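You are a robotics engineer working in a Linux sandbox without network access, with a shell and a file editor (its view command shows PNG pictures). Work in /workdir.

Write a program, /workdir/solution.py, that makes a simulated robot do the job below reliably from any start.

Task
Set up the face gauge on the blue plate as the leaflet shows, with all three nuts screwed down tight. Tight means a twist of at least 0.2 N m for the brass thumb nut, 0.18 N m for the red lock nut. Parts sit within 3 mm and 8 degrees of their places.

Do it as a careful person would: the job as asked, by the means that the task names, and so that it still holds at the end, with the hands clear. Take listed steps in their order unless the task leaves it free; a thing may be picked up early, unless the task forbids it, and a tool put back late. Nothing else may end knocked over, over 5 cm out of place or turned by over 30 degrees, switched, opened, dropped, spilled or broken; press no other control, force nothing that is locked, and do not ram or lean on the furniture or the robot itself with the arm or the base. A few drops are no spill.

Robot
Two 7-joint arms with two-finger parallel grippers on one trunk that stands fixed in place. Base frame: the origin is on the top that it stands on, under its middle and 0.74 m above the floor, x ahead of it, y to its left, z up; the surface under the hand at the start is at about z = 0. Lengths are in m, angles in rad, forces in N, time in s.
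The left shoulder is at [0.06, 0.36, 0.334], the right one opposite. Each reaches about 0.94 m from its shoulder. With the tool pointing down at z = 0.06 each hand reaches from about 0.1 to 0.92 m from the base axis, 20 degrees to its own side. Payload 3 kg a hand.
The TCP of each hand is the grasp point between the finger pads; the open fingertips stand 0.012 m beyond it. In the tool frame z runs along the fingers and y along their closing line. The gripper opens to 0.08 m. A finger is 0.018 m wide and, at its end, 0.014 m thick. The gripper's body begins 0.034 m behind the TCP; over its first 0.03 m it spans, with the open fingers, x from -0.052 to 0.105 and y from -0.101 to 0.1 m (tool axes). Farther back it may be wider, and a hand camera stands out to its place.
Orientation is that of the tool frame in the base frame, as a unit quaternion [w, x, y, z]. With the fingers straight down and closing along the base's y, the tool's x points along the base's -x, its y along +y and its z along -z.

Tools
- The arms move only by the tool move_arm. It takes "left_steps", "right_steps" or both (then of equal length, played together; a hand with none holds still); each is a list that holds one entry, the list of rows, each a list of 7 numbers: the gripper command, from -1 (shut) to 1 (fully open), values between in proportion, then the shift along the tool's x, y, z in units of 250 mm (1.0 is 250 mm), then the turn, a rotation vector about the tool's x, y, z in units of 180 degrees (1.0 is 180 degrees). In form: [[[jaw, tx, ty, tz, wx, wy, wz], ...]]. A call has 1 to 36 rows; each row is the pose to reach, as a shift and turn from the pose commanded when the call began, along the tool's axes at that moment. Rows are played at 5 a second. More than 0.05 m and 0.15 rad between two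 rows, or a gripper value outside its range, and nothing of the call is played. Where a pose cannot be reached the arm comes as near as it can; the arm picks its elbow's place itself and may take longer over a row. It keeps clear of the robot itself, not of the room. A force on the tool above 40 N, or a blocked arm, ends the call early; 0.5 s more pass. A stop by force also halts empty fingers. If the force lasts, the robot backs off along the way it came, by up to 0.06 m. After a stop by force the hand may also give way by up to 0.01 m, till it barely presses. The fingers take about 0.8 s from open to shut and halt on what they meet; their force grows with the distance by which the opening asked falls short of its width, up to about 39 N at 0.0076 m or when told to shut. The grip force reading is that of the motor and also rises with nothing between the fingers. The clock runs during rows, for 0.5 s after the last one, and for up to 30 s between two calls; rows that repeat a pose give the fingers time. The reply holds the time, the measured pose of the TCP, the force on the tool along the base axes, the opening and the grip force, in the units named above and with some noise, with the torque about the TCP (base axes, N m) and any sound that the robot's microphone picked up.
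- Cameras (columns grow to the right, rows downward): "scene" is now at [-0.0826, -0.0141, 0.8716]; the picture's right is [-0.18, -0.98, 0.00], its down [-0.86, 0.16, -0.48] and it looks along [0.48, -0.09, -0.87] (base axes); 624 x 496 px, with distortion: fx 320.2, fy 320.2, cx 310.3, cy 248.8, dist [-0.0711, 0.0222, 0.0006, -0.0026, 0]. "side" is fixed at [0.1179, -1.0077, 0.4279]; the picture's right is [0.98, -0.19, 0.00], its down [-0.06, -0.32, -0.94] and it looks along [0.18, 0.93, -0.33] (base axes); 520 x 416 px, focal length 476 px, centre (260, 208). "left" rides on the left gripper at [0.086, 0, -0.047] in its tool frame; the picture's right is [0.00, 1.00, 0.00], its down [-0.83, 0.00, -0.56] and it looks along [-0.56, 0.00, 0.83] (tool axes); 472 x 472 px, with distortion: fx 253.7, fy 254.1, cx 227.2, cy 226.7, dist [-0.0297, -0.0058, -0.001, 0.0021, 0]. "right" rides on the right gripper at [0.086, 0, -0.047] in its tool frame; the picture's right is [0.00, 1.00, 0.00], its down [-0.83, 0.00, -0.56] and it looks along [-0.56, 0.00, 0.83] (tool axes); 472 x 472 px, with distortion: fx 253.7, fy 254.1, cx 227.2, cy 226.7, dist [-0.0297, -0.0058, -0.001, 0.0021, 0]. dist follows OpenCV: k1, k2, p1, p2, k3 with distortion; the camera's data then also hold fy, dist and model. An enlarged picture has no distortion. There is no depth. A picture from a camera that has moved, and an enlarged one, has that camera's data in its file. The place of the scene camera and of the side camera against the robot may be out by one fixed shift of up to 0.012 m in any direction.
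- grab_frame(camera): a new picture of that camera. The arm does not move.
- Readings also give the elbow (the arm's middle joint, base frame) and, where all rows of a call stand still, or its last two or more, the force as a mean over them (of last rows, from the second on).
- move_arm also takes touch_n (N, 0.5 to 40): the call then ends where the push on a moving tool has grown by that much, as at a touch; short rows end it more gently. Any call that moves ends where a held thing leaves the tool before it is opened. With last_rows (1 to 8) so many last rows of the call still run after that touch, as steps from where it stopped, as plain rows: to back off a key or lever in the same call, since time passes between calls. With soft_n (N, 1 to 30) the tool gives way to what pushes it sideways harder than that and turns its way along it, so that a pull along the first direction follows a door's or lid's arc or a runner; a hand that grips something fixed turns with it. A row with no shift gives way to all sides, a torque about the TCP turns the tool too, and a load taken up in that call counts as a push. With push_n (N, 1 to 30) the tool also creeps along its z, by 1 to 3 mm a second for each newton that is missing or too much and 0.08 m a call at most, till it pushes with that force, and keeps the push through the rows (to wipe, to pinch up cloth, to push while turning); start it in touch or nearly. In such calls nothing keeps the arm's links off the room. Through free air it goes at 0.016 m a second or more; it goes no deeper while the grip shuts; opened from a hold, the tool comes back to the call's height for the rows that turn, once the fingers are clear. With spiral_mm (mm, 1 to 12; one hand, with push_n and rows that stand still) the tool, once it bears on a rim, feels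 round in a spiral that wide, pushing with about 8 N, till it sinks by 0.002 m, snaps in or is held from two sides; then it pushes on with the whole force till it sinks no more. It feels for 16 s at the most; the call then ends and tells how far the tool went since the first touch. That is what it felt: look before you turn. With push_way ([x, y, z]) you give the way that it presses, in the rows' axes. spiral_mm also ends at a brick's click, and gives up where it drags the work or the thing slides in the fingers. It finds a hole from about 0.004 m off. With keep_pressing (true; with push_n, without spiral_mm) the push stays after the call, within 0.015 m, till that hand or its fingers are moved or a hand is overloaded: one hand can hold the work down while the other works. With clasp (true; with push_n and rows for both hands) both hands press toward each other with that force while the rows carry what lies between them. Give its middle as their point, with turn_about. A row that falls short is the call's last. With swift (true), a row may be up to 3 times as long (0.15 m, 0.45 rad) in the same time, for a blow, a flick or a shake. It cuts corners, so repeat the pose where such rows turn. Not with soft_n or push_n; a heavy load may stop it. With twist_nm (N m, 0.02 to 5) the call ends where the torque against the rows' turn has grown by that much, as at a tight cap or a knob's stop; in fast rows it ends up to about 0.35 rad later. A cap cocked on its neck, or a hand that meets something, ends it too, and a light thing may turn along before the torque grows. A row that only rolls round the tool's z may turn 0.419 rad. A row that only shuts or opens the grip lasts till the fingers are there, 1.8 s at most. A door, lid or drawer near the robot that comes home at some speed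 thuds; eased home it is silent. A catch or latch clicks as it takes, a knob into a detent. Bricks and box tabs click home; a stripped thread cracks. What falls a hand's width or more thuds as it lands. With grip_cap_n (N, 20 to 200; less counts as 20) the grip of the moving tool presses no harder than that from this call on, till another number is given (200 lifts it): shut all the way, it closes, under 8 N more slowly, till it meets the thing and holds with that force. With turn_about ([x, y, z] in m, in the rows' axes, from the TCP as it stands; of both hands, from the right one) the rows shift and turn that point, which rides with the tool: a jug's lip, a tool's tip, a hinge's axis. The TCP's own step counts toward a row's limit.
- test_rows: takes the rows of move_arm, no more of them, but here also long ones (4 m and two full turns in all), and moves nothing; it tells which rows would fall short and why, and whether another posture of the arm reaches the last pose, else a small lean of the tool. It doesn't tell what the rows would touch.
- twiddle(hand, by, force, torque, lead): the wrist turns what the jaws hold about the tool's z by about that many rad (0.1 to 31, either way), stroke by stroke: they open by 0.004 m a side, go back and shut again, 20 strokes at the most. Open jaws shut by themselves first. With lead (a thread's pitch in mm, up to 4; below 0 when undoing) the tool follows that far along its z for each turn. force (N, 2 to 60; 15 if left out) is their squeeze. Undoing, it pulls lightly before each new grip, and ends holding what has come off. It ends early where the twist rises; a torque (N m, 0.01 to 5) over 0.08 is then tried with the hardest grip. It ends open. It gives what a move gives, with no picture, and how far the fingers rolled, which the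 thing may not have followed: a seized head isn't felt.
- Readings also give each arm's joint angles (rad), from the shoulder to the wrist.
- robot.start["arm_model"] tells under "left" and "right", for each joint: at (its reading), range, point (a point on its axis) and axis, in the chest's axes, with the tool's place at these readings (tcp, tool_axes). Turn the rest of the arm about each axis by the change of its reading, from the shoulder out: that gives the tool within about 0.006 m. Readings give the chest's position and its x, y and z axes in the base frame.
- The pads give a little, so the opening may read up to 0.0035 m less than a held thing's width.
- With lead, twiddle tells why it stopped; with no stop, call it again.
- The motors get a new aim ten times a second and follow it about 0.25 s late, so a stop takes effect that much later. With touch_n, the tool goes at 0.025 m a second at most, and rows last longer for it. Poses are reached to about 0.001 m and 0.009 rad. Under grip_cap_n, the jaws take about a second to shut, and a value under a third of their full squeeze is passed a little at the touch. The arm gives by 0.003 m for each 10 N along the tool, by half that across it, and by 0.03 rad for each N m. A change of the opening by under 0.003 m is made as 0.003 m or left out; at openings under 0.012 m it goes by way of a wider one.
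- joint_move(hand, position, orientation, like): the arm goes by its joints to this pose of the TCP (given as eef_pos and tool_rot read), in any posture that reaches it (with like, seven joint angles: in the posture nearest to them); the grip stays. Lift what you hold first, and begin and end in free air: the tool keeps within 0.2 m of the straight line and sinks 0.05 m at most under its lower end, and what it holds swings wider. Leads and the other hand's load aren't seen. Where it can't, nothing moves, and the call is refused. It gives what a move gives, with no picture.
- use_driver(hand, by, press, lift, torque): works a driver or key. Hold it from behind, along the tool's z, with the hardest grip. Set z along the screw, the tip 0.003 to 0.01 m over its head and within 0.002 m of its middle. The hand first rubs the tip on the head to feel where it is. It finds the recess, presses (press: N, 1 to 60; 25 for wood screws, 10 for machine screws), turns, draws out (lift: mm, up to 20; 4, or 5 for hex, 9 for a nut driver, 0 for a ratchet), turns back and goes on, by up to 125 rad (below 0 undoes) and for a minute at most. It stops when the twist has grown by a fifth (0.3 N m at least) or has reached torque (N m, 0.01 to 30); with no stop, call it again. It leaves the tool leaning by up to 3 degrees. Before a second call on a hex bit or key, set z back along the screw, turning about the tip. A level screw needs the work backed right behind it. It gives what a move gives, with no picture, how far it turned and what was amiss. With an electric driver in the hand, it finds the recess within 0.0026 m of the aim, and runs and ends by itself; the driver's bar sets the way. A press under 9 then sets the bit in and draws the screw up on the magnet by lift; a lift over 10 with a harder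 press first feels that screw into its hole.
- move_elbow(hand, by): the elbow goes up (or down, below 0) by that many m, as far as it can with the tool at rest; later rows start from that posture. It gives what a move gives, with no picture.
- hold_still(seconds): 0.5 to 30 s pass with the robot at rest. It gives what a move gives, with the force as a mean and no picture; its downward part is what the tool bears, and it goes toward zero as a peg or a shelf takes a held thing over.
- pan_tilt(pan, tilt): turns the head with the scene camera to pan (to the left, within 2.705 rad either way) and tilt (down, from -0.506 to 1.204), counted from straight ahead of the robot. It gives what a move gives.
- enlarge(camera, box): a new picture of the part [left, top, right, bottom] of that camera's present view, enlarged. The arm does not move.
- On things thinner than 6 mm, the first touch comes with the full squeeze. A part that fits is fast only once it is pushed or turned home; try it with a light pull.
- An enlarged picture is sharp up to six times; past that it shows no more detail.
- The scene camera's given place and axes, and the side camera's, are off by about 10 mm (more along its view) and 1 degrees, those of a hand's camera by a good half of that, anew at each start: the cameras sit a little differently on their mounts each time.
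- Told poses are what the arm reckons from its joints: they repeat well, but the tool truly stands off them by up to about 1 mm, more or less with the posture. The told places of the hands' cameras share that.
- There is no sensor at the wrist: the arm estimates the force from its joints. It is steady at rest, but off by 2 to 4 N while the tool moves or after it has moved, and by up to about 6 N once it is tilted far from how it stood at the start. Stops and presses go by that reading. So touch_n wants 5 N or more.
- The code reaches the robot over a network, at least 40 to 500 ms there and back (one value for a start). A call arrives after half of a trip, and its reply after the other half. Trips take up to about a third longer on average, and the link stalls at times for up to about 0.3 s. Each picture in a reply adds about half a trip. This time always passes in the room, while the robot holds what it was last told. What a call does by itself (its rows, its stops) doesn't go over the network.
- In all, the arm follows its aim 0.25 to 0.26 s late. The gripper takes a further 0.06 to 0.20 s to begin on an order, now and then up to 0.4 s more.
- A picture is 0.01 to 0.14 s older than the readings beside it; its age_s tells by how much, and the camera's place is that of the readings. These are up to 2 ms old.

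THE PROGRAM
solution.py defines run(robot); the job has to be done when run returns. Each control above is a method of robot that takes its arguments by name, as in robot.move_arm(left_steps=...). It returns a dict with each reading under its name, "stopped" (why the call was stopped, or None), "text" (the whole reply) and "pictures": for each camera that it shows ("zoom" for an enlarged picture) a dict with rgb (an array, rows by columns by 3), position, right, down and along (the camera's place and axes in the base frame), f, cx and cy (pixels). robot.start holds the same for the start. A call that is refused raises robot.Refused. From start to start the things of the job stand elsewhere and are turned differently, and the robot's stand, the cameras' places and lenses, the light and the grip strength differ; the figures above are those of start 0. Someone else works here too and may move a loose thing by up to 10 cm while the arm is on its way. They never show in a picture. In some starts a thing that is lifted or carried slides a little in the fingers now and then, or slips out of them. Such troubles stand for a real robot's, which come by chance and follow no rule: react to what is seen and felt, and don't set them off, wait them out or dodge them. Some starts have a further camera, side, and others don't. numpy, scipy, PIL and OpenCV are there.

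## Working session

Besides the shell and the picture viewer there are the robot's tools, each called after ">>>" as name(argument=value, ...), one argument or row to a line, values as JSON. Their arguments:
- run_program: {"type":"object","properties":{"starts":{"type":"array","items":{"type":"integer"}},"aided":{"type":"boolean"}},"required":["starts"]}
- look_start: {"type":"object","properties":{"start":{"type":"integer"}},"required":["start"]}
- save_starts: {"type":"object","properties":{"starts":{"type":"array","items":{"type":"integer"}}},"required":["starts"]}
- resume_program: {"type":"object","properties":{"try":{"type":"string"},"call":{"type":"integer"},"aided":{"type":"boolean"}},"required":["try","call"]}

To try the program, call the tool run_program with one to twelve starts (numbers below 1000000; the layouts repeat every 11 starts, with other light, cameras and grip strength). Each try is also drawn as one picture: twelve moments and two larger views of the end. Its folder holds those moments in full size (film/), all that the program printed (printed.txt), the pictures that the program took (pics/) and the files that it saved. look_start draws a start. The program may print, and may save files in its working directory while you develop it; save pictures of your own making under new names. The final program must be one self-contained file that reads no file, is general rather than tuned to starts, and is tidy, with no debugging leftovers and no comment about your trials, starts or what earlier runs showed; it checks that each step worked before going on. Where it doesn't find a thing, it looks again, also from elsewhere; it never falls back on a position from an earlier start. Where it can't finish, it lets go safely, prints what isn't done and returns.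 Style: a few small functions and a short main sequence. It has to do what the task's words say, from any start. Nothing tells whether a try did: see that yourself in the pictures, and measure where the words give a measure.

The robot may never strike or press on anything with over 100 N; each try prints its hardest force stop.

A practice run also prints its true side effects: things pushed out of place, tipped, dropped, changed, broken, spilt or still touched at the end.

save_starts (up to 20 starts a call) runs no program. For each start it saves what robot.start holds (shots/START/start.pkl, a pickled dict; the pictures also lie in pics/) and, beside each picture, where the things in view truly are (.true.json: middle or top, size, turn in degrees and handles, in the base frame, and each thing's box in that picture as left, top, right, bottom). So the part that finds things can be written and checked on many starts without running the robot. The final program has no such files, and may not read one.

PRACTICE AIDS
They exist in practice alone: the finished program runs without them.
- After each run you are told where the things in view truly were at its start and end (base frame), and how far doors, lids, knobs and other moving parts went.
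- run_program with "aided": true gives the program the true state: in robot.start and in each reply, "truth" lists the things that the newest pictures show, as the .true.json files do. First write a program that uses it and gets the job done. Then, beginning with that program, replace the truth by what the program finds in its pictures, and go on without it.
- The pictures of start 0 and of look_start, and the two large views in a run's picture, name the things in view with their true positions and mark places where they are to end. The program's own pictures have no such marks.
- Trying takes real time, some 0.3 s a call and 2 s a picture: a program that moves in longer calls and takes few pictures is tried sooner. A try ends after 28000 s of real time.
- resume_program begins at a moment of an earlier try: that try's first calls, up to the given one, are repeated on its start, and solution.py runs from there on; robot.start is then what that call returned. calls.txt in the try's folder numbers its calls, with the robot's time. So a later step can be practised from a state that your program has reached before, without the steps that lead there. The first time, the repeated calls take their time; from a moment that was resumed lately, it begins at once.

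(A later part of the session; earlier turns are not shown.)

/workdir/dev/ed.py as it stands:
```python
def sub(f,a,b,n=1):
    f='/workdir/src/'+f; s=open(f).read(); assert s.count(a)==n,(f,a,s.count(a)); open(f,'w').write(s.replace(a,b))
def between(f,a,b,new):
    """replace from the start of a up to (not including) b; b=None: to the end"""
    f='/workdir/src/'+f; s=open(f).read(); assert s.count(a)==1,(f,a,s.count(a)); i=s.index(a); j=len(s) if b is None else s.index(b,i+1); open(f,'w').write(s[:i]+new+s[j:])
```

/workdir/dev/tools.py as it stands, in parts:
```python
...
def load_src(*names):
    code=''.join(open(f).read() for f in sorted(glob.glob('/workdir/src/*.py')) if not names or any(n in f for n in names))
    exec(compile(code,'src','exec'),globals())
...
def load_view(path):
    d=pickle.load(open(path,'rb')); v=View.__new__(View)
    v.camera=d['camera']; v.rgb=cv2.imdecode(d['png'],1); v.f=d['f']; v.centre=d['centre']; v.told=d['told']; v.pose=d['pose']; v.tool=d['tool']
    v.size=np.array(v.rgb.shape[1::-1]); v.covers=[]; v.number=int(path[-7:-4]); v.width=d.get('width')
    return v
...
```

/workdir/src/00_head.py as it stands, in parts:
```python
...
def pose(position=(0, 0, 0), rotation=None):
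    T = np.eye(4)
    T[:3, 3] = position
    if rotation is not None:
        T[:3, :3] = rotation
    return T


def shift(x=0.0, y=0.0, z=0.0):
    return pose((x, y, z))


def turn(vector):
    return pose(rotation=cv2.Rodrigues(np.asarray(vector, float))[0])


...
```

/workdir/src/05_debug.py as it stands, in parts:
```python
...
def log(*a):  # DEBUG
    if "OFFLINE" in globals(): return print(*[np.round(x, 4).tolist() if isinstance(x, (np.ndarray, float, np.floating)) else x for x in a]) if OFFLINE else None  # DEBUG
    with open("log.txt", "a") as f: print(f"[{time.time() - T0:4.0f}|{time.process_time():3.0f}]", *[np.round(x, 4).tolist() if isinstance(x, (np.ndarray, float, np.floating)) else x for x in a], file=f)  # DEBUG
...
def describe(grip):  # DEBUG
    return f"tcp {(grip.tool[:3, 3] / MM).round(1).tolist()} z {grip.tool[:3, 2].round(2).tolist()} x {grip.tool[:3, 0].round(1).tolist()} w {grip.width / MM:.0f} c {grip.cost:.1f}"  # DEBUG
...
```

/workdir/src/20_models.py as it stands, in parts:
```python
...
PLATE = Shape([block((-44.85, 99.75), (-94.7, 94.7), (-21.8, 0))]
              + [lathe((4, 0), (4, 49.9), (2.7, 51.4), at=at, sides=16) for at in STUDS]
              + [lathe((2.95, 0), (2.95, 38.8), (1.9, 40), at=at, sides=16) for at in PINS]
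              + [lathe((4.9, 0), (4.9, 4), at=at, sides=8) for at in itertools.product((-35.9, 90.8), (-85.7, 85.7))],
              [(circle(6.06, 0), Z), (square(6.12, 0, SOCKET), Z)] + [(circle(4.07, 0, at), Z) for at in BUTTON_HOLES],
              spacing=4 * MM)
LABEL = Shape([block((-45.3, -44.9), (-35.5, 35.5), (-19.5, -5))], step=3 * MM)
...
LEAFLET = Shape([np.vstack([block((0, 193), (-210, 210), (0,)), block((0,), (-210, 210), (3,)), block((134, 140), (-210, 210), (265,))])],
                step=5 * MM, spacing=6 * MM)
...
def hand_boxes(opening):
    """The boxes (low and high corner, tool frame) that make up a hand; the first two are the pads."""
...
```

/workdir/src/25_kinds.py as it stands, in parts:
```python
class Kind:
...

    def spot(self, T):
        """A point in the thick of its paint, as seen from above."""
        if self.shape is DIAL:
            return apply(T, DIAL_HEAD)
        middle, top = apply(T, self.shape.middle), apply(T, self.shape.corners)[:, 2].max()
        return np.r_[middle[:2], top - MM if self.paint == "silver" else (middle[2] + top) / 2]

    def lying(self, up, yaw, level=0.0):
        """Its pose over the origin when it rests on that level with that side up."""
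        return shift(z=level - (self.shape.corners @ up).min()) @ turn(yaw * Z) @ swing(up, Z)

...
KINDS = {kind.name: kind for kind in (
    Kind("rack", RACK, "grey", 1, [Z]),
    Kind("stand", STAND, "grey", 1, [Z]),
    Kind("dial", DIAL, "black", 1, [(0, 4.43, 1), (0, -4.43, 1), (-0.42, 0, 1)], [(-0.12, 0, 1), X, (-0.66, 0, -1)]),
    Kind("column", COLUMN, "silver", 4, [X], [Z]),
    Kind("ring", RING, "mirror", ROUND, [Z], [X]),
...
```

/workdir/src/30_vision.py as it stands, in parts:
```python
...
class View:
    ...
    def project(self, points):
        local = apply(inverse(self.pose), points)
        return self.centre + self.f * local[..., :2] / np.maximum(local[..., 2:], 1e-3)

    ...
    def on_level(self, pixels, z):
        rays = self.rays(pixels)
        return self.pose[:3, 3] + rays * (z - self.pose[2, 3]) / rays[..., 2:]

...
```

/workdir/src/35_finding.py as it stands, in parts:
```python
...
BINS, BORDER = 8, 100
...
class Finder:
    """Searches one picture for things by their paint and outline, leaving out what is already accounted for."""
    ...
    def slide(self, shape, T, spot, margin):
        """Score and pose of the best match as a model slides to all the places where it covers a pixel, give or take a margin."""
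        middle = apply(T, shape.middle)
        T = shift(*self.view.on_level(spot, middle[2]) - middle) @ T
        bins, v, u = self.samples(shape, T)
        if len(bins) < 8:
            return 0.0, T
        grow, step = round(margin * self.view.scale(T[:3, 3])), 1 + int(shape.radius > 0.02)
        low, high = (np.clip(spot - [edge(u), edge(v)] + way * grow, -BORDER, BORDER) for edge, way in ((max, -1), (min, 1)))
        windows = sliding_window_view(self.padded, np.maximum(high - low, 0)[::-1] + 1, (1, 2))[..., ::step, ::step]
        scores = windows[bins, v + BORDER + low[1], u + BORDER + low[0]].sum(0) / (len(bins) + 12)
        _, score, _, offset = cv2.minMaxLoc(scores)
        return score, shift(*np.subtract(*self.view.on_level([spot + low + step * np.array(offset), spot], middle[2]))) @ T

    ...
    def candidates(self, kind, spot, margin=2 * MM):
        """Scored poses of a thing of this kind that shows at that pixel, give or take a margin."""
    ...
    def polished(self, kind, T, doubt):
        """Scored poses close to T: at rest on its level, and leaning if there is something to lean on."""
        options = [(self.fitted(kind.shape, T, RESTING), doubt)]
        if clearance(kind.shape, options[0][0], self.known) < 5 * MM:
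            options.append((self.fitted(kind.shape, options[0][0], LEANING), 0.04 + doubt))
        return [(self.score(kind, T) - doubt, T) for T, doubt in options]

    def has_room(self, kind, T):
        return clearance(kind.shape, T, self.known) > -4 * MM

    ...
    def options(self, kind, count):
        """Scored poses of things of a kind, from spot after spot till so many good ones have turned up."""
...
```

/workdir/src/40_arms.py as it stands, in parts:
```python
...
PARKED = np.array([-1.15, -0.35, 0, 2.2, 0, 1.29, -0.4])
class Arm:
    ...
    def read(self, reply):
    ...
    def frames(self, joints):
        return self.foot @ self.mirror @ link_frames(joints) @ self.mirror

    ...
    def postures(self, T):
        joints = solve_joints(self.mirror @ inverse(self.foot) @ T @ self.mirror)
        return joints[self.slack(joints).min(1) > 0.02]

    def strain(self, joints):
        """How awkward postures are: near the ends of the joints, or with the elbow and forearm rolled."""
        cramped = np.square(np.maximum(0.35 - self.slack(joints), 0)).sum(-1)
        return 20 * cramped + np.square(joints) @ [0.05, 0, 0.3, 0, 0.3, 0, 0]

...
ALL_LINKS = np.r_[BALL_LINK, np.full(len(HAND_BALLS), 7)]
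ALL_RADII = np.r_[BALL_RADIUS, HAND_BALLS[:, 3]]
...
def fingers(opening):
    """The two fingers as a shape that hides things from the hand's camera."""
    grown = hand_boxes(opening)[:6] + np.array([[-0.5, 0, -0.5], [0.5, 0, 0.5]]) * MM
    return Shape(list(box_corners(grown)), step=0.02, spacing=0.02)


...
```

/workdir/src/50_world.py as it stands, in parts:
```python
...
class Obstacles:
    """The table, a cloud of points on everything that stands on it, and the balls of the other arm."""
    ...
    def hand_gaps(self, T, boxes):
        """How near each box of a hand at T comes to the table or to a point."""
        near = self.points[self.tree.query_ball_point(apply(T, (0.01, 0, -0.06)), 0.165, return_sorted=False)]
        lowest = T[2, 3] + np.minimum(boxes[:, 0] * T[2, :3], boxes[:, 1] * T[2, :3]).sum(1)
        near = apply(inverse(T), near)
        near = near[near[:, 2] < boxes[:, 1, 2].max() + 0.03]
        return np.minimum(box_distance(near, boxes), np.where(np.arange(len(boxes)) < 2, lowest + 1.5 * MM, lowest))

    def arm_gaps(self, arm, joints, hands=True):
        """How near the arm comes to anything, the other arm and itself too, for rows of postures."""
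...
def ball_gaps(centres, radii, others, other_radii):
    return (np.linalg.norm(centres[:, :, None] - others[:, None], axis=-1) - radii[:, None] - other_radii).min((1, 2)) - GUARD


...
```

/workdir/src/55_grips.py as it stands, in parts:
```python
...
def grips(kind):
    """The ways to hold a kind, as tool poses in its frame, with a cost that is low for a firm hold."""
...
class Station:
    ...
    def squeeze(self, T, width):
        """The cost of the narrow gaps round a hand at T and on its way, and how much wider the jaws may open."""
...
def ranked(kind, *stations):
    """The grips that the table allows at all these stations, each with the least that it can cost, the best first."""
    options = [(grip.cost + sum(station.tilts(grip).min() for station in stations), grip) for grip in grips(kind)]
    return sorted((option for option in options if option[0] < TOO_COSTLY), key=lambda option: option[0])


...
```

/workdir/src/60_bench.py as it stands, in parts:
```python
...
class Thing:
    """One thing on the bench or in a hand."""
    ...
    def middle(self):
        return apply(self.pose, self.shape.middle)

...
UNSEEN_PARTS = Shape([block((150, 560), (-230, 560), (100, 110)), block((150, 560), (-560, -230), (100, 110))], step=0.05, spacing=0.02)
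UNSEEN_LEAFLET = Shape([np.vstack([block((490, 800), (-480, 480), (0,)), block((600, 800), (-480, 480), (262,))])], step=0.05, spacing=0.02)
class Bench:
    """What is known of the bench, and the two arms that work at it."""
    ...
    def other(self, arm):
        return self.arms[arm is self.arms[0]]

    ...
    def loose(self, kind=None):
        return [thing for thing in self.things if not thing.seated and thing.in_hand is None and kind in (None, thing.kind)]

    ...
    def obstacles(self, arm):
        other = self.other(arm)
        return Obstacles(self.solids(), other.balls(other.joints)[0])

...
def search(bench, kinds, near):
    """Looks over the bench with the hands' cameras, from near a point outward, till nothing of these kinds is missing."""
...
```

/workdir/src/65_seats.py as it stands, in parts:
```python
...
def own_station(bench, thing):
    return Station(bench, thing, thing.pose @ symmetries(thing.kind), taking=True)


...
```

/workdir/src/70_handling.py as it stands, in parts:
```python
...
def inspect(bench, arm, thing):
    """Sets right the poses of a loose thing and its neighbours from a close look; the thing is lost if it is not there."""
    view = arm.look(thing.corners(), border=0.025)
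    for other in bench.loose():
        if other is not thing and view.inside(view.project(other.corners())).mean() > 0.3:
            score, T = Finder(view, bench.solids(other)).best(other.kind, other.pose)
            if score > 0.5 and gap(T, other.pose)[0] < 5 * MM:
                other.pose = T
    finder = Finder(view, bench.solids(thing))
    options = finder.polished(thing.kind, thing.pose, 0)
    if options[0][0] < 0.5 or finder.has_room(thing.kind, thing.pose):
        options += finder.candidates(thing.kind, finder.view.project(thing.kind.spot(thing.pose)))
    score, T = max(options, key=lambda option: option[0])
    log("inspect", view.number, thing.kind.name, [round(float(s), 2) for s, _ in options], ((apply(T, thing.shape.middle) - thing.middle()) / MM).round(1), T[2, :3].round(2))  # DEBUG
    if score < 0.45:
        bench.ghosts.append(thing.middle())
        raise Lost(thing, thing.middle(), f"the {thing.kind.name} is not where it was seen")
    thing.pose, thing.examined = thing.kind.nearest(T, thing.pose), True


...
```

```bash
cd /workdir && export OMP_NUM_THREADS=1 && (python dev/t11.py 9 110 111 112 113 114 115 > /tmp/a.txt 2>&1 & python dev/t11.py 9 116 117 118 119 120 > /tmp/b.txt 2>&1; wait); cat /tmp/a.txt /tmp/b.txt
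```

```text
110 17 s ra87 st76 di71 ri71 cl85 cl83 pi68 re86 br83 br81 sl74 sl71 bu62 bu61 bu50 [('rest button', [0.353, 0.063, 0.006], [0.352, 0.063, 0.012], 0, 90)] recheck low: [('button', 0.5)]
111 8 s ra89 st74 di67 ri70 cl90 pi82 cl77 re85 br84 br81 sl78 sl73 bu60 bu55 bu51 [] recheck low: [('button', 0.53)]
112 13 s ra88 st75 di74 ri72 cl90 cl88 pi84 re82 br81 br77 sl71 sl70 bu69 bu62 bu61 [] recheck low: []
113 11 s ra82 st75 di70 ri72 cl77 cl76 pi72 re81 br83 br80 sl73 sl73 bu60 bu52 bu49 [] recheck low: [('button', 0.51), ('button', 0.5)]
114 25 s ra88 st74 di63 ri66 cl86 pi82 cl78 re84 br79 br78 bu81 sl69 sl68 bu60 bu56 [] recheck low: []
115 25 s ra85 st75 di64 ri69 cl81 cl81 pi66 re80 br83 br80 bu76 sl64 sl62 bu58 bu57 [] recheck low: []
116 20 s ra88 st76 di73 ri67 cl88 pi84 cl83 re80 br78 br77 sl70 bu70 sl67 bu65 bu55 [] recheck low: []
117 9 s ra85 st72 di69 ri67 cl90 pi84 cl77 re86 br83 br81 bu74 sl73 bu72 sl71 bu66 [] recheck low: []
118 14 s ra88 st74 di69 ri60 cl87 cl87 pi81 re86 br81 br81 bu78 bu72 sl71 sl68 bu61 [] recheck low: []
119 9 s ra83 st71 di73 ri70 cl81 cl80 pi77 re82 br79 br77 bu73 sl73 bu72 sl70 bu65 [] recheck low: []
120 13 s ra85 st69 di67 ri68 cl82 cl80 pi68 re83 br80 br78 sl77 sl73 bu65 bu63 bu58 [] recheck low: []
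```

```bash
cd /workdir && export OMP_NUM_THREADS=1 && python - <<'E'
exec(open('/workdir/dev/ed.py').read())
sub('70_handling.py','''    options = finder.polished(thing.kind, thing.pose, 0)
    if options[0][0] < 0.5 or finder.has_room(thing.kind, thing.pose):
        options += finder.candidates(thing.kind, finder.view.project(thing.kind.spot(thing.pose)))
''','''    options = finder.polished(thing.kind, thing.pose, 0) + finder.candidates(thing.kind, finder.view.project(thing.middle()), 0.012)
''')
E
cat > dev/t42.py <<'E'
# inspect regression: python dev/t42.py RUN START...
exec(open('/workdir/dev/tools.py').read()); load_src(); import re
OFFLINE=False
class R: pass
r=R(); r.start=pickle.load(open('shots/0/start.pkl','rb')); rng=np.random.default_rng(1)
def from_state(s):
    b=Bench(r); del b.fixtures[UNSEEN_PARTS],b.fixtures[UNSEEN_LEAFLET]; b.plate=s['plate']; b.fixtures[PLATE]=b.fixtures[LABEL]=[b.plate]; b.fixtures[LEAFLET]=s['leaflet']
    for a in b.arms: a.joints=PARKED
    for k,T,seated in s['things']: b.things.append(Thing(KINDS[k],T)); b.things[-1].seated=seated
    return b
class Eye:
    def __init__(s,v): s.v=v; s.reply={'t':0}
    def look(s,*a,**k): return s.v
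def hand_view(d,n):
    v=load_view(f'{d}/view_{n:03d}.pkl'); v.covers=[(fingers(round(v.width,4)),v.tool)]; return v
if __name__=='__main__':
 for st in sys.argv[2:]:
  d=glob.glob(f'runs/{int(sys.argv[1]):03d}_start{st}')[0]; s=None; mid=None; out=[]; seen=set()
  for line in open(d+'/log.txt'):
    if m:=re.search(r'STATE .* (\d+)$',line): s=pickle.load(open(f'{d}/state_{m[1]}.pkl','rb')); mid=None
    if m:=re.search(r'\] hold ([a-z ]+) (\[.*?\])',line): mid=np.array(eval(m[2]))
    if (m:=re.search(r'\] inspect (\d+) ([a-z ]+) \[',line)) and s:
        v=hand_view(d,int(m[1])); kind=KINDS[m[2]]; c=v.on_level(v.size/2,0.01) if mid is None else mid
        key=(kind.name,*(c/0.01).round()); 
        if key in seen or c[2]>0.05: continue
        seen.add(key); res=[]
        for trial in range(3):
            b=from_state(s); th=min(b.loose(kind),key=lambda t:np.linalg.norm(t.middle()-c),default=None)
            if th is None: th=Thing(kind,kind.lying(Z,0)); b.things.append(th)
            if trial: th.pose=kind.lying(kind.rests[rng.integers(len(kind.rests))],rng.uniform(0,6.3))
            if trial or np.linalg.norm(th.middle()-c)>0.005: th.pose=shift(*((c-th.middle())[:2]+bool(trial)*rng.uniform(-0.008,0.008,2)))@th.pose
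            LOG=[]; log=lambda *a:LOG.append(a); t0=time.process_time()
            try: inspect(b,Eye(v),th)
            except Lost: pass
            sc=max(LOG[-1][3]); res.append((sc,th.middle(),th.pose[:3,2],th.pose[:3,0]*(kind.order==1)))
        bad=any(np.linalg.norm(x[1]-res[0][1])>0.001 or (x[2]@res[0][2] if kind.name not in('ring','sleeve') else abs(x[2]@res[0][2]))<0.98 or np.linalg.norm(x[3]-res[0][3])>0.1 for x in res)
        out.append(f'{m[1]}{kind.name[:2]}{int(100*res[0][0])}'+('' if res[0][2][2]>0.99 else f'({res[0][2][2]:.1f})'))
        if bad: print('  DIFF',st,m[1],kind.name,[(x[0],x[1].round(4).tolist(),x[2].round(2).tolist()) for x in res])
  print(st,' '.join(out),f'{time.process_time()-t0:.1f}s')
E
(python dev/t42.py 18 198 199 201 > /tmp/a.txt 2>&1 & (python dev/t42.py 18 202 203 204; python dev/t42.py 13 10) > /tmp/b.txt 2>&1; wait); cat /tmp/a.txt /tmp/b.txt
```

```text
Traceback (most recent call last):
  File "/workdir/dev/t42.py", line 23, in <module>
    v=hand_view(d,int(m[1])); kind=KINDS[m[2]]; c=v.on_level(v.size/2,0.01) if mid is None else mid
  File "/workdir/dev/t42.py", line 15, in hand_view
    v=load_view(f'{d}/view_{n:03d}.pkl'); v.covers=[(fingers(round(v.width,4)),v.tool)]; return v
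                                                             ~~~~~^^^^^^^^^^^
TypeError: type NoneType doesn't define __round__ method
Traceback (most recent call last):
  File "/workdir/dev/t42.py", line 23, in <module>
    v=hand_view(d,int(m[1])); kind=KINDS[m[2]]; c=v.on_level(v.size/2,0.01) if mid is None else mid
  File "/workdir/dev/t42.py", line 15, in hand_view
    v=load_view(f'{d}/view_{n:03d}.pkl'); v.covers=[(fingers(round(v.width,4)),v.tool)]; return v
                                                             ~~~~~^^^^^^^^^^^
TypeError: type NoneType doesn't define __round__ method
Traceback (most recent call last):
  File "/workdir/dev/t42.py", line 23, in <module>
    v=hand_view(d,int(m[1])); kind=KINDS[m[2]]; c=v.on_level(v.size/2,0.01) if mid is None else mid
  File "/workdir/dev/t42.py", line 15, in hand_view
    v=load_view(f'{d}/view_{n:03d}.pkl'); v.covers=[(fingers(round(v.width,4)),v.tool)]; return v
                                                             ~~~~~^^^^^^^^^^^
TypeError: type NoneType doesn't define __round__ method
```

```bash
cd /workdir && export OMP_NUM_THREADS=1 && sed -i 's/round(v.width,4)/round(v.width or 0.03,4)/' dev/t42.py && (python dev/t42.py 18 198 199 201 > /tmp/a.txt 2>&1 & (python dev/t42.py 18 202 203 204; python dev/t42.py 13 10) > /tmp/b.txt 2>&1; wait); cat /tmp/a.txt /tmp/b.txt | cut -c1-330
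```

```text
Traceback (most recent call last):
  File "/workdir/dev/t42.py", line 33, in <module>
    try: inspect(b,Eye(v),th)
         ~~~~~~~^^^^^^^^^^^^^
  File "src", line 1605, in inspect
  File "src", line 631, in candidates
  File "src", line 631, in <genexpr>
  File "src", line 617, in slide
TypeError: 'numpy.float64' object cannot be interpreted as an integer
Traceback (most recent call last):
  File "/workdir/dev/t42.py", line 33, in <module>
    try: inspect(b,Eye(v),th)
         ~~~~~~~^^^^^^^^^^^^^
  File "src", line 1605, in inspect
  File "src", line 631, in candidates
  File "src", line 631, in <genexpr>
  File "src", line 617, in slide
TypeError: 'numpy.float64' object cannot be interpreted as an integer
Traceback (most recent call last):
  File "/workdir/dev/t42.py", line 33, in <module>
    try: inspect(b,Eye(v),th)
         ~~~~~~~^^^^^^^^^^^^^
  File "src", line 1605, in inspect
  File "src", line 631, in candidates
  File "src", line 631, in <genexpr>
  File "src", line 617, in slide
TypeError: 'numpy.float64' object cannot be interpreted as an integer
```

```bash
cd /workdir && export OMP_NUM_THREADS=1 && python - <<'E'
exec(open('/workdir/dev/ed.py').read())
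sub('70_handling.py','finder.view.project(thing.middle()), 0.012)','finder.view.project(thing.middle()).astype(int), 0.012)')
sub('35_finding.py','spot - [edge(u), edge(v)] + way * grow, -BORDER, BORDER) for edge, way in ((max, -1), (min, 1)))','spot - edge([u, v], 1) + way * grow, -BORDER, BORDER) for edge, way in ((np.max, -1), (np.min, 1)))')
between('25_kinds.py','    def spot(self, T):','    def lying(self','')
E
grep -n "\.spot(" src/*; (python dev/t42.py 18 198 199 201 > /tmp/a.txt 2>&1 & (python dev/t42.py 18 202 203 204; python dev/t42.py 13 10) > /tmp/b.txt 2>&1; wait); cat /tmp/a.txt /tmp/b.txt | cut -c1-330
```

```text
  DIFF 198 43 pilot [(0.75, [0.3085, 0.0097, 0.0197], [-0.03, -0.79, 0.61]), (0.74, [0.3085, 0.0097, 0.0197], [-0.03, -0.79, 0.61]), (0.54, [0.3085, 0.0112, 0.019], [-0.03, -0.77, 0.64])]
198 20bu56 24bu54(0.0) 26bu64 30bu60(-0.0) 33bu52(0.0) 36bu51(0.0) 43pi75(0.6) 47ri72 51sl74 55sl78 59cl86 63cl87 67br83 73br83 0.2s
199 15bu63 19bu67 23bu65 27pi86 31ri77 35sl77 39sl76 44cl79 0.3s
  DIFF 201 14 button [(0.6, [0.1275, 0.2518, 0.012], [-0.0, 0.0, 1.0]), (0.45, [0.1286, 0.2499, 0.012], [0.0, -0.0, 1.0]), (0.6, [0.1275, 0.2518, 0.012], [-0.0, 0.0, 1.0])]
201 10bu72 14bu60 0.2s
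202 15bu79 19bu69 20bu72 24bu61(0.0) 31pi84 35ri52 41sl71 45sl72 49cl84 51cl77(-0.0) 58cl88 59br83 61br75(-1.0) 63br76(-1.0) 75re81 77re87 0.2s
203 18bu68 22bu71 26bu67 30pi85 0.2s
204 21bu62 0.3s
10 8bu69 12bu68 16bu67 20pi82 24ri71 28sl68 32sl75 36cl81 40cl83 44br84 48br84 50br80 52br81(-1.0) 54br79(-1.0) 0.3s
```

```bash
cd /workdir && export OMP_NUM_THREADS=1
cat > dev/t43.py <<'E'
exec(open('/workdir/dev/t42.py').read().split("if __name__")[0]); OFFLINE=True
def parts(arm,room,q):
    balls=arm.balls(q); outer=(ALL_LINKS>=2)&(ALL_LINKS<7)
    reach=np.minimum(room.tree.query(balls[:,outer])[0],balls[:,outer,2])-ALL_RADII[outer]
    return dict(things=reach.min().round(3),own=ball_gaps(balls[:, ALL_LINKS >= 5], ALL_RADII[ALL_LINKS >= 5], balls[:, ALL_LINKS < 2], ALL_RADII[ALL_LINKS < 2]).round(3),other=ball_gaps(balls,ALL_RADII,room.other[None],ALL_RADII).round(3),hand=room.hand_gaps(arm.frames(q)[0,-1],hand_boxes(0.02)).round(3).tolist())
b=from_state(pickle.load(open('runs/018_start201/state_104.pkl','rb'))); arm=b.arms[1]; T=load_view('runs/018_start201/view_017.pkl').tool; print(T.round(3))
room=b.obstacles(arm); qs=arm.postures(T); print(len(qs))
for q in qs[::6]: print(q.round(2),arm.strain(q).round(1),parts(arm,room,q))
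print()
b=from_state(pickle.load(open('runs/018_start198/state_441.pkl','rb'))); arm=b.arms[1]; T=load_view('runs/018_start198/view_073.pkl').tool; print(T.round(3))
room=b.obstacles(arm); qs=arm.postures(T); q=qs[arm.strain(qs).argmin()]; print(q.round(2),parts(arm,room,q), arm.limits.round(2).tolist())
E
python dev/t43.py | cut -c1-300; sed -n '478,500p' runs/018_start198/calls.txt | tr '\n' ';'; grep -v "] check \|] found " runs/018_start198/log.txt | awk '/STATE clamp/{c++} c>=2' | tail -n +70 | grep -v "refused\|TROUBLE\|deliver" | head -n 12 | cut -c1-200
```

```text
[[-0.863  0.006  0.505  0.192]
 [ 0.005  1.    -0.004  0.058]
 [-0.505 -0.001 -0.863  0.107]
 [ 0.     0.     0.     1.   ]]
45
[ 2.83  0.73 -1.22  2.63  0.5   0.33  1.21] 3.0 {'things': np.float64(-0.047), 'own': array([0.147]), 'other': array([0.115]), 'hand': [0.09, 0.094, 0.097, 0.1, 0.103, 0.094, 0.08, 0.071, 0.05, 0.068, 0.127, 0.019, 0.034]}
[ 2.76  0.59 -1.23  2.66  0.09  0.28  1.51] 2.1 {'things': np.float64(-0.048), 'own': array([0.14]), 'other': array([0.115]), 'hand': [0.09, 0.094, 0.097, 0.1, 0.103, 0.094, 0.08, 0.071, 0.05, 0.068, 0.127, 0.019, 0.034]}
[ 2.66  0.46 -1.21  2.65 -0.33  0.3   1.81] 1.4 {'things': np.float64(-0.015), 'own': array([0.143]), 'other': array([0.115]), 'hand': [0.09, 0.094, 0.097, 0.1, 0.103, 0.094, 0.08, 0.071, 0.05, 0.068, 0.127, 0.019, 0.034]}
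[-0.1  -1.36  1.83  2.54  1.3   0.81  0.71] 1.5 {'things': np.float64(-0.04), 'own': array([0.174]), 'other': array([0.115]), 'hand': [0.09, 0.094, 0.097, 0.1, 0.103, 0.094, 0.08, 0.071, 0.05, 0.068, 0.127, 0.019, 0.034]}
[-0.25 -0.87  1.92  2.6   0.79  0.41  1.01] 1.3 {'things': np.float64(-0.042), 'own': array([0.156]), 'other': array([0.115]), 'hand': [0.09, 0.094, 0.097, 0.1, 0.103, 0.094, 0.08, 0.071, 0.05, 0.068, 0.127, 0.019, 0.034]}
[-0.33 -0.68  1.92  2.64  0.36  0.3   1.31] 1.2 {'things': np.float64(-0.042), 'own': array([0.143]), 'other': array([0.115]), 'hand': [0.09, 0.094, 0.097, 0.1, 0.103, 0.094, 0.08, 0.071, 0.05, 0.068, 0.127, 0.019, 0.034]}
[-0.41 -0.55  1.91  2.66 -0.05  0.28  1.61] 1.1 {'things': np.float64(-0.037), 'own': array([0.139]), 'other': array([0.115]), 'hand': [0.09, 0.094, 0.097, 0.1, 0.103, 0.094, 0.08, 0.071, 0.05, 0.068, 0.127, 0.019, 0.034]}
[-0.53 -0.42  1.95  2.64 -0.47  0.32  1.91] 1.9 {'things': np.float64(-0.004), 'own': array([0.146]), 'other': array([0.115]), 'hand': [0.09, 0.094, 0.097, 0.1, 0.103, 0.094, 0.08, 0.071, 0.05, 0.068, 0.127, 0.019, 0.034]}

[[ 0.311  0.95   0.003  0.322]
 [ 0.95  -0.311 -0.001 -0.401]
 [-0.001  0.003 -1.     0.094]
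 [ 0.     0.     0.     1.   ]]
[ 0.68  0.28 -1.    2.65 -2.53 -0.41 -2.14] {'things': np.float64(0.149), 'own': array([0.058]), 'other': array([0.451]), 'hand': [0.083, 0.083, 0.101, 0.1, 0.114, 0.113, 0.127, 0.148, 0.193, 0.193, 0.134, 0.132, 0.152]} [[-2.86, 2.86], [-1.73, 1.73], [-2.86, 2.86], [0.1, 3.04], [-2.86, 2.86], [-0.5
478 1113.8 s joint_move;479 1114.1 s grab_frame;480 1114.5 s enlarge;481 1115.0 s enlarge;482 1115.4 s enlarge;483 1115.8 s enlarge;484 1116.3 s enlarge;485 1116.7 s enlarge;486 1133.1 s joint_move;487 1136.4 s joint_move;488 1137.8 s move_arm;489 1139.0 s hold_still;490 1139.3 s enlarge;491 1144.7 s test_rows;492 1147.6 s move_arm;493 1150.4 s move_arm;494 1151.8 s move_arm;495 1153.2 s move_arm;496 1154.7 s move_arm;497 1161.8 s move_arm;498 1190.4 s hold_still;499 1190.7 s enlarge;500 1195.2 s move_arm;[1906|279] in hand 75 brass nut 0.7402 1 [-0.01, 0.02, 0.01, -0.03, 0.02, 0.01]
[1918|281] in hand 76 brass nut 0.7407 1 [0.01, -0.0, -0.0, -0.01, -0.01, 0.01]
[1931|283] in hand 77 brass nut 0.7499 1 [-0.01, 0.0, 0.01, -0.02, 0.01, 0.01]
[1935|285] right no route
[1940|285] in hand 78 brass nut 0.7465 1 [0.01, 0.0, -0.01, -0.0, 0.0, 0.03]
[1943|285] in hand 79 brass nut 0.739 1 [-0.03, -0.0, 0.02, 0.01, -0.02, 0.03]
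[1958|285] lowered False [-0.57, -0.77, -0.33] [1.6, 0.0, 0.4]
[1969|292] direct None
[1969|293] relay None
[1972|295] direct None
[1972|295] relay None
[1993|297] inspect 80 brass nut [-0.23, -0.25] [-2.3, -0.4, -0.0] [-0.0, -0.0, 1.0]
```

```bash
cd /workdir && export OMP_NUM_THREADS=1 && cat > dev/t44.py <<'E'
exec(open('/workdir/dev/t43.py').read().split("b=from_state")[0])
b=from_state(pickle.load(open('runs/018_start202/state_402.pkl','rb'))); th=b.loose(KINDS['clamp'])[0]; src=own_station(b,th); print(th.pose.round(3),[a.foot[:3,3] for a in b.arms])
n=0
for least,g in ranked(th.kind,src):
    T=th.pose@g.tool; nar=src.squeeze(T,g.width)[0]
    if nar<np.inf:
        out=[]
        for arm in b.arms:
            room=src.obstacles[arm]; qs=arm.postures(T); 
            out.append((len(qs),round(float(room.arm_gaps(arm,qs).max()),3) if len(qs) else None, src.reach(arm,T) is not None))
        n+=1
        if n<28: print(describe(g),round(nar,1),'zw',T[:3,2].round(2),'xw',T[:3,0].round(1),out)
print(n)
E
python dev/t44.py | cut -c1-250
```

```text
[[ 0.027  1.    -0.     0.228]
 [-1.     0.027 -0.    -0.318]
 [-0.     0.     1.    -0.   ]
 [ 0.     0.     0.     1.   ]] [array([0.0599, 0.36  , 0.0011]), array([ 0.0599, -0.36  ,  0.0011])]
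tcp [1.0, -0.0, 13.5] z [0.0, 0.0, -1.0] x [-0.0, 1.0, 0.0] w 60 c 1.1 0.0 zw [ 0.  0. -1.] xw [1. 0. 0.] [(37, 0.004, False), (66, 0.035, False)]
tcp [1.1, -4.0, 13.5] z [0.0, 0.0, -1.0] x [-0.0, 1.0, 0.0] w 60 c 1.9 0.0 zw [ 0.  0. -1.] xw [1. 0. 0.] [(38, 0.001, False), (64, 0.032, False)]
tcp [1.0, 4.0, 13.5] z [0.0, 0.0, -1.0] x [-0.0, 1.0, 0.0] w 60 c 1.9 0.0 zw [ 0.  0. -1.] xw [1. 0. 0.] [(38, 0.007, False), (69, 0.039, False)]
3
```

```bash
cd /workdir && export OMP_NUM_THREADS=1 && cat > dev/t45.py <<'E'
exec(open('/workdir/dev/t43.py').read().split("b=from_state")[0])
b=from_state(pickle.load(open('runs/018_start202/state_402.pkl','rb'))); th=b.loose(KINDS['clamp'])[0]; src=own_station(b,th)
g=[g for g in grips(th.kind) if g.width>0.05 and g.tool[2,2]<-0.99 and g.tool[1,0]>0.9][0]; T=th.pose@g.tool
L,Rr=b.arms
for up in (0,0.02,0.04,0.06,0.08):
    qs=Rr.postures(shift(z=up)@T); gaps=src.obstacles[Rr].arm_gaps(Rr,qs) if len(qs) else []
    print('right',up,len(qs),[(q.round(1).tolist(),round(float(x),3)) for q,x in sorted(zip(qs,gaps),key=lambda e:-e[1])[:1]],(np.array(gaps)>0.005).sum())
for q1 in np.arange(-2.6,2.7,0.65):
  P=PARKED.copy(); P[0]=q1; room=Obstacles(src.covers,Rr.balls(P)[0]); out=[]
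  for flip in (0,1):
    for up in (0,0.04,0.08):
      qs=L.postures(shift(z=up)@T@turn(flip*math.pi*Z)); out.append(round(float(room.arm_gaps(L,qs).max()),3))
  print('left, other q1',round(q1,2),out)
E
python dev/t45.py | cut -c1-250
```

```text
right 0 66 [([-0.2, 0.3, 0.1, 2.9, -2.5, 0.1, -0.7], 0.035)] 62
right 0.02 50 [([0.5, 0.2, 0.0, 2.9, 2.6, -0.0, 1.1], 0.028)] 50
right 0.04 56 [([0.1, 0.1, 0.4, 2.9, 2.5, -0.1, 1.2], 0.022)] 56
right 0.06 72 [([0.8, 0.1, -0.7, 2.9, -2.8, -0.2, -0.2], 0.017)] 20
right 0.08 68 [([-1.3, 0.3, 1.9, 3.0, 2.2, -0.4, 1.5], -0.022)] 0
left, other q1 -2.6 [0.035, 0.022, 0.019, 0.005, -0.016, -0.022]
left, other q1 -1.95 [0.016, -0.0, -0.006, 0.005, -0.016, -0.022]
left, other q1 -1.3 [0.003, -0.015, -0.022, 0.003, -0.016, -0.022]
left, other q1 -0.65 [0.019, 0.003, -0.006, 0.005, -0.016, -0.022]
left, other q1 -0.0 [0.035, 0.022, 0.012, 0.005, -0.016, -0.022]
left, other q1 0.65 [0.029, 0.022, 0.01, 0.005, -0.016, -0.022]
left, other q1 1.3 [-0.04, -0.053, -0.056, -0.031, -0.045, -0.049]
left, other q1 1.95 [0.004, -0.014, -0.021, 0.004, -0.016, -0.022]
left, other q1 2.6 [0.019, 0.008, -0.005, 0.005, -0.016, -0.022]
```

```bash
cd /workdir && export OMP_NUM_THREADS=1 && cat > dev/t46.py <<'E'
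exec(open('/workdir/dev/t42.py').read().split("if __name__")[0]); OFFLINE=True
b=Bench(r); a=b.arms[1]
for q in (PARKED,[0.2,-0.6,0,1.55,0,1.6,0],[0.2,-0.5,0,1.3,0,1.3,0],[0.2,-0.7,0,1.7,0,1.2,0]):
    F=a.frames(np.array(q,float))[0]; print(np.round(q,2),'elbow',F[3,:3,3].round(2),'wrist',F[5,:3,3].round(2),'tcp',F[-1,:3,3].round(2),'z',F[-1,:3,2].round(2),'top',(a.balls(np.array(q,float))[0,:,2]+ALL_RADII).max().round(2))
print(a.limits.round(2).tolist())
E
python dev/t46.py
```

```text
[-1.15 -0.35  0.    2.2   0.    1.29 -0.4 ] elbow [ 0.05 -0.33  0.66] wrist [ 0.21 -0.69  0.63] tcp [ 0.24 -0.77  0.43] z [ 0. -0. -1.] top 0.77
[ 0.2  -0.6   0.    1.55  0.    1.6   0.  ] elbow [-0.05 -0.38  0.64] wrist [ 0.21 -0.33  0.93] tcp [ 0.4  -0.29  0.81] z [ 0.55  0.11 -0.83] top 1.06
[ 0.2 -0.5  0.   1.3  0.   1.3  0. ] elbow [-0.02 -0.38  0.65] wrist [ 0.2  -0.33  0.98] tcp [ 0.41 -0.29  0.95] z [ 0.85  0.17 -0.5 ] top 1.12
[ 0.2 -0.7  0.   1.7  0.   1.2  0. ] elbow [-0.08 -0.39  0.63] wrist [ 0.2  -0.33  0.91] tcp [ 0.41 -0.29  0.86] z [ 0.79  0.16 -0.59] top 1.04
[[-2.86, 2.86], [-1.73, 1.73], [-2.86, 2.86], [0.1, 3.04], [-2.86, 2.86], [-0.58, 3.12], [-3.65, 2.08]]
```

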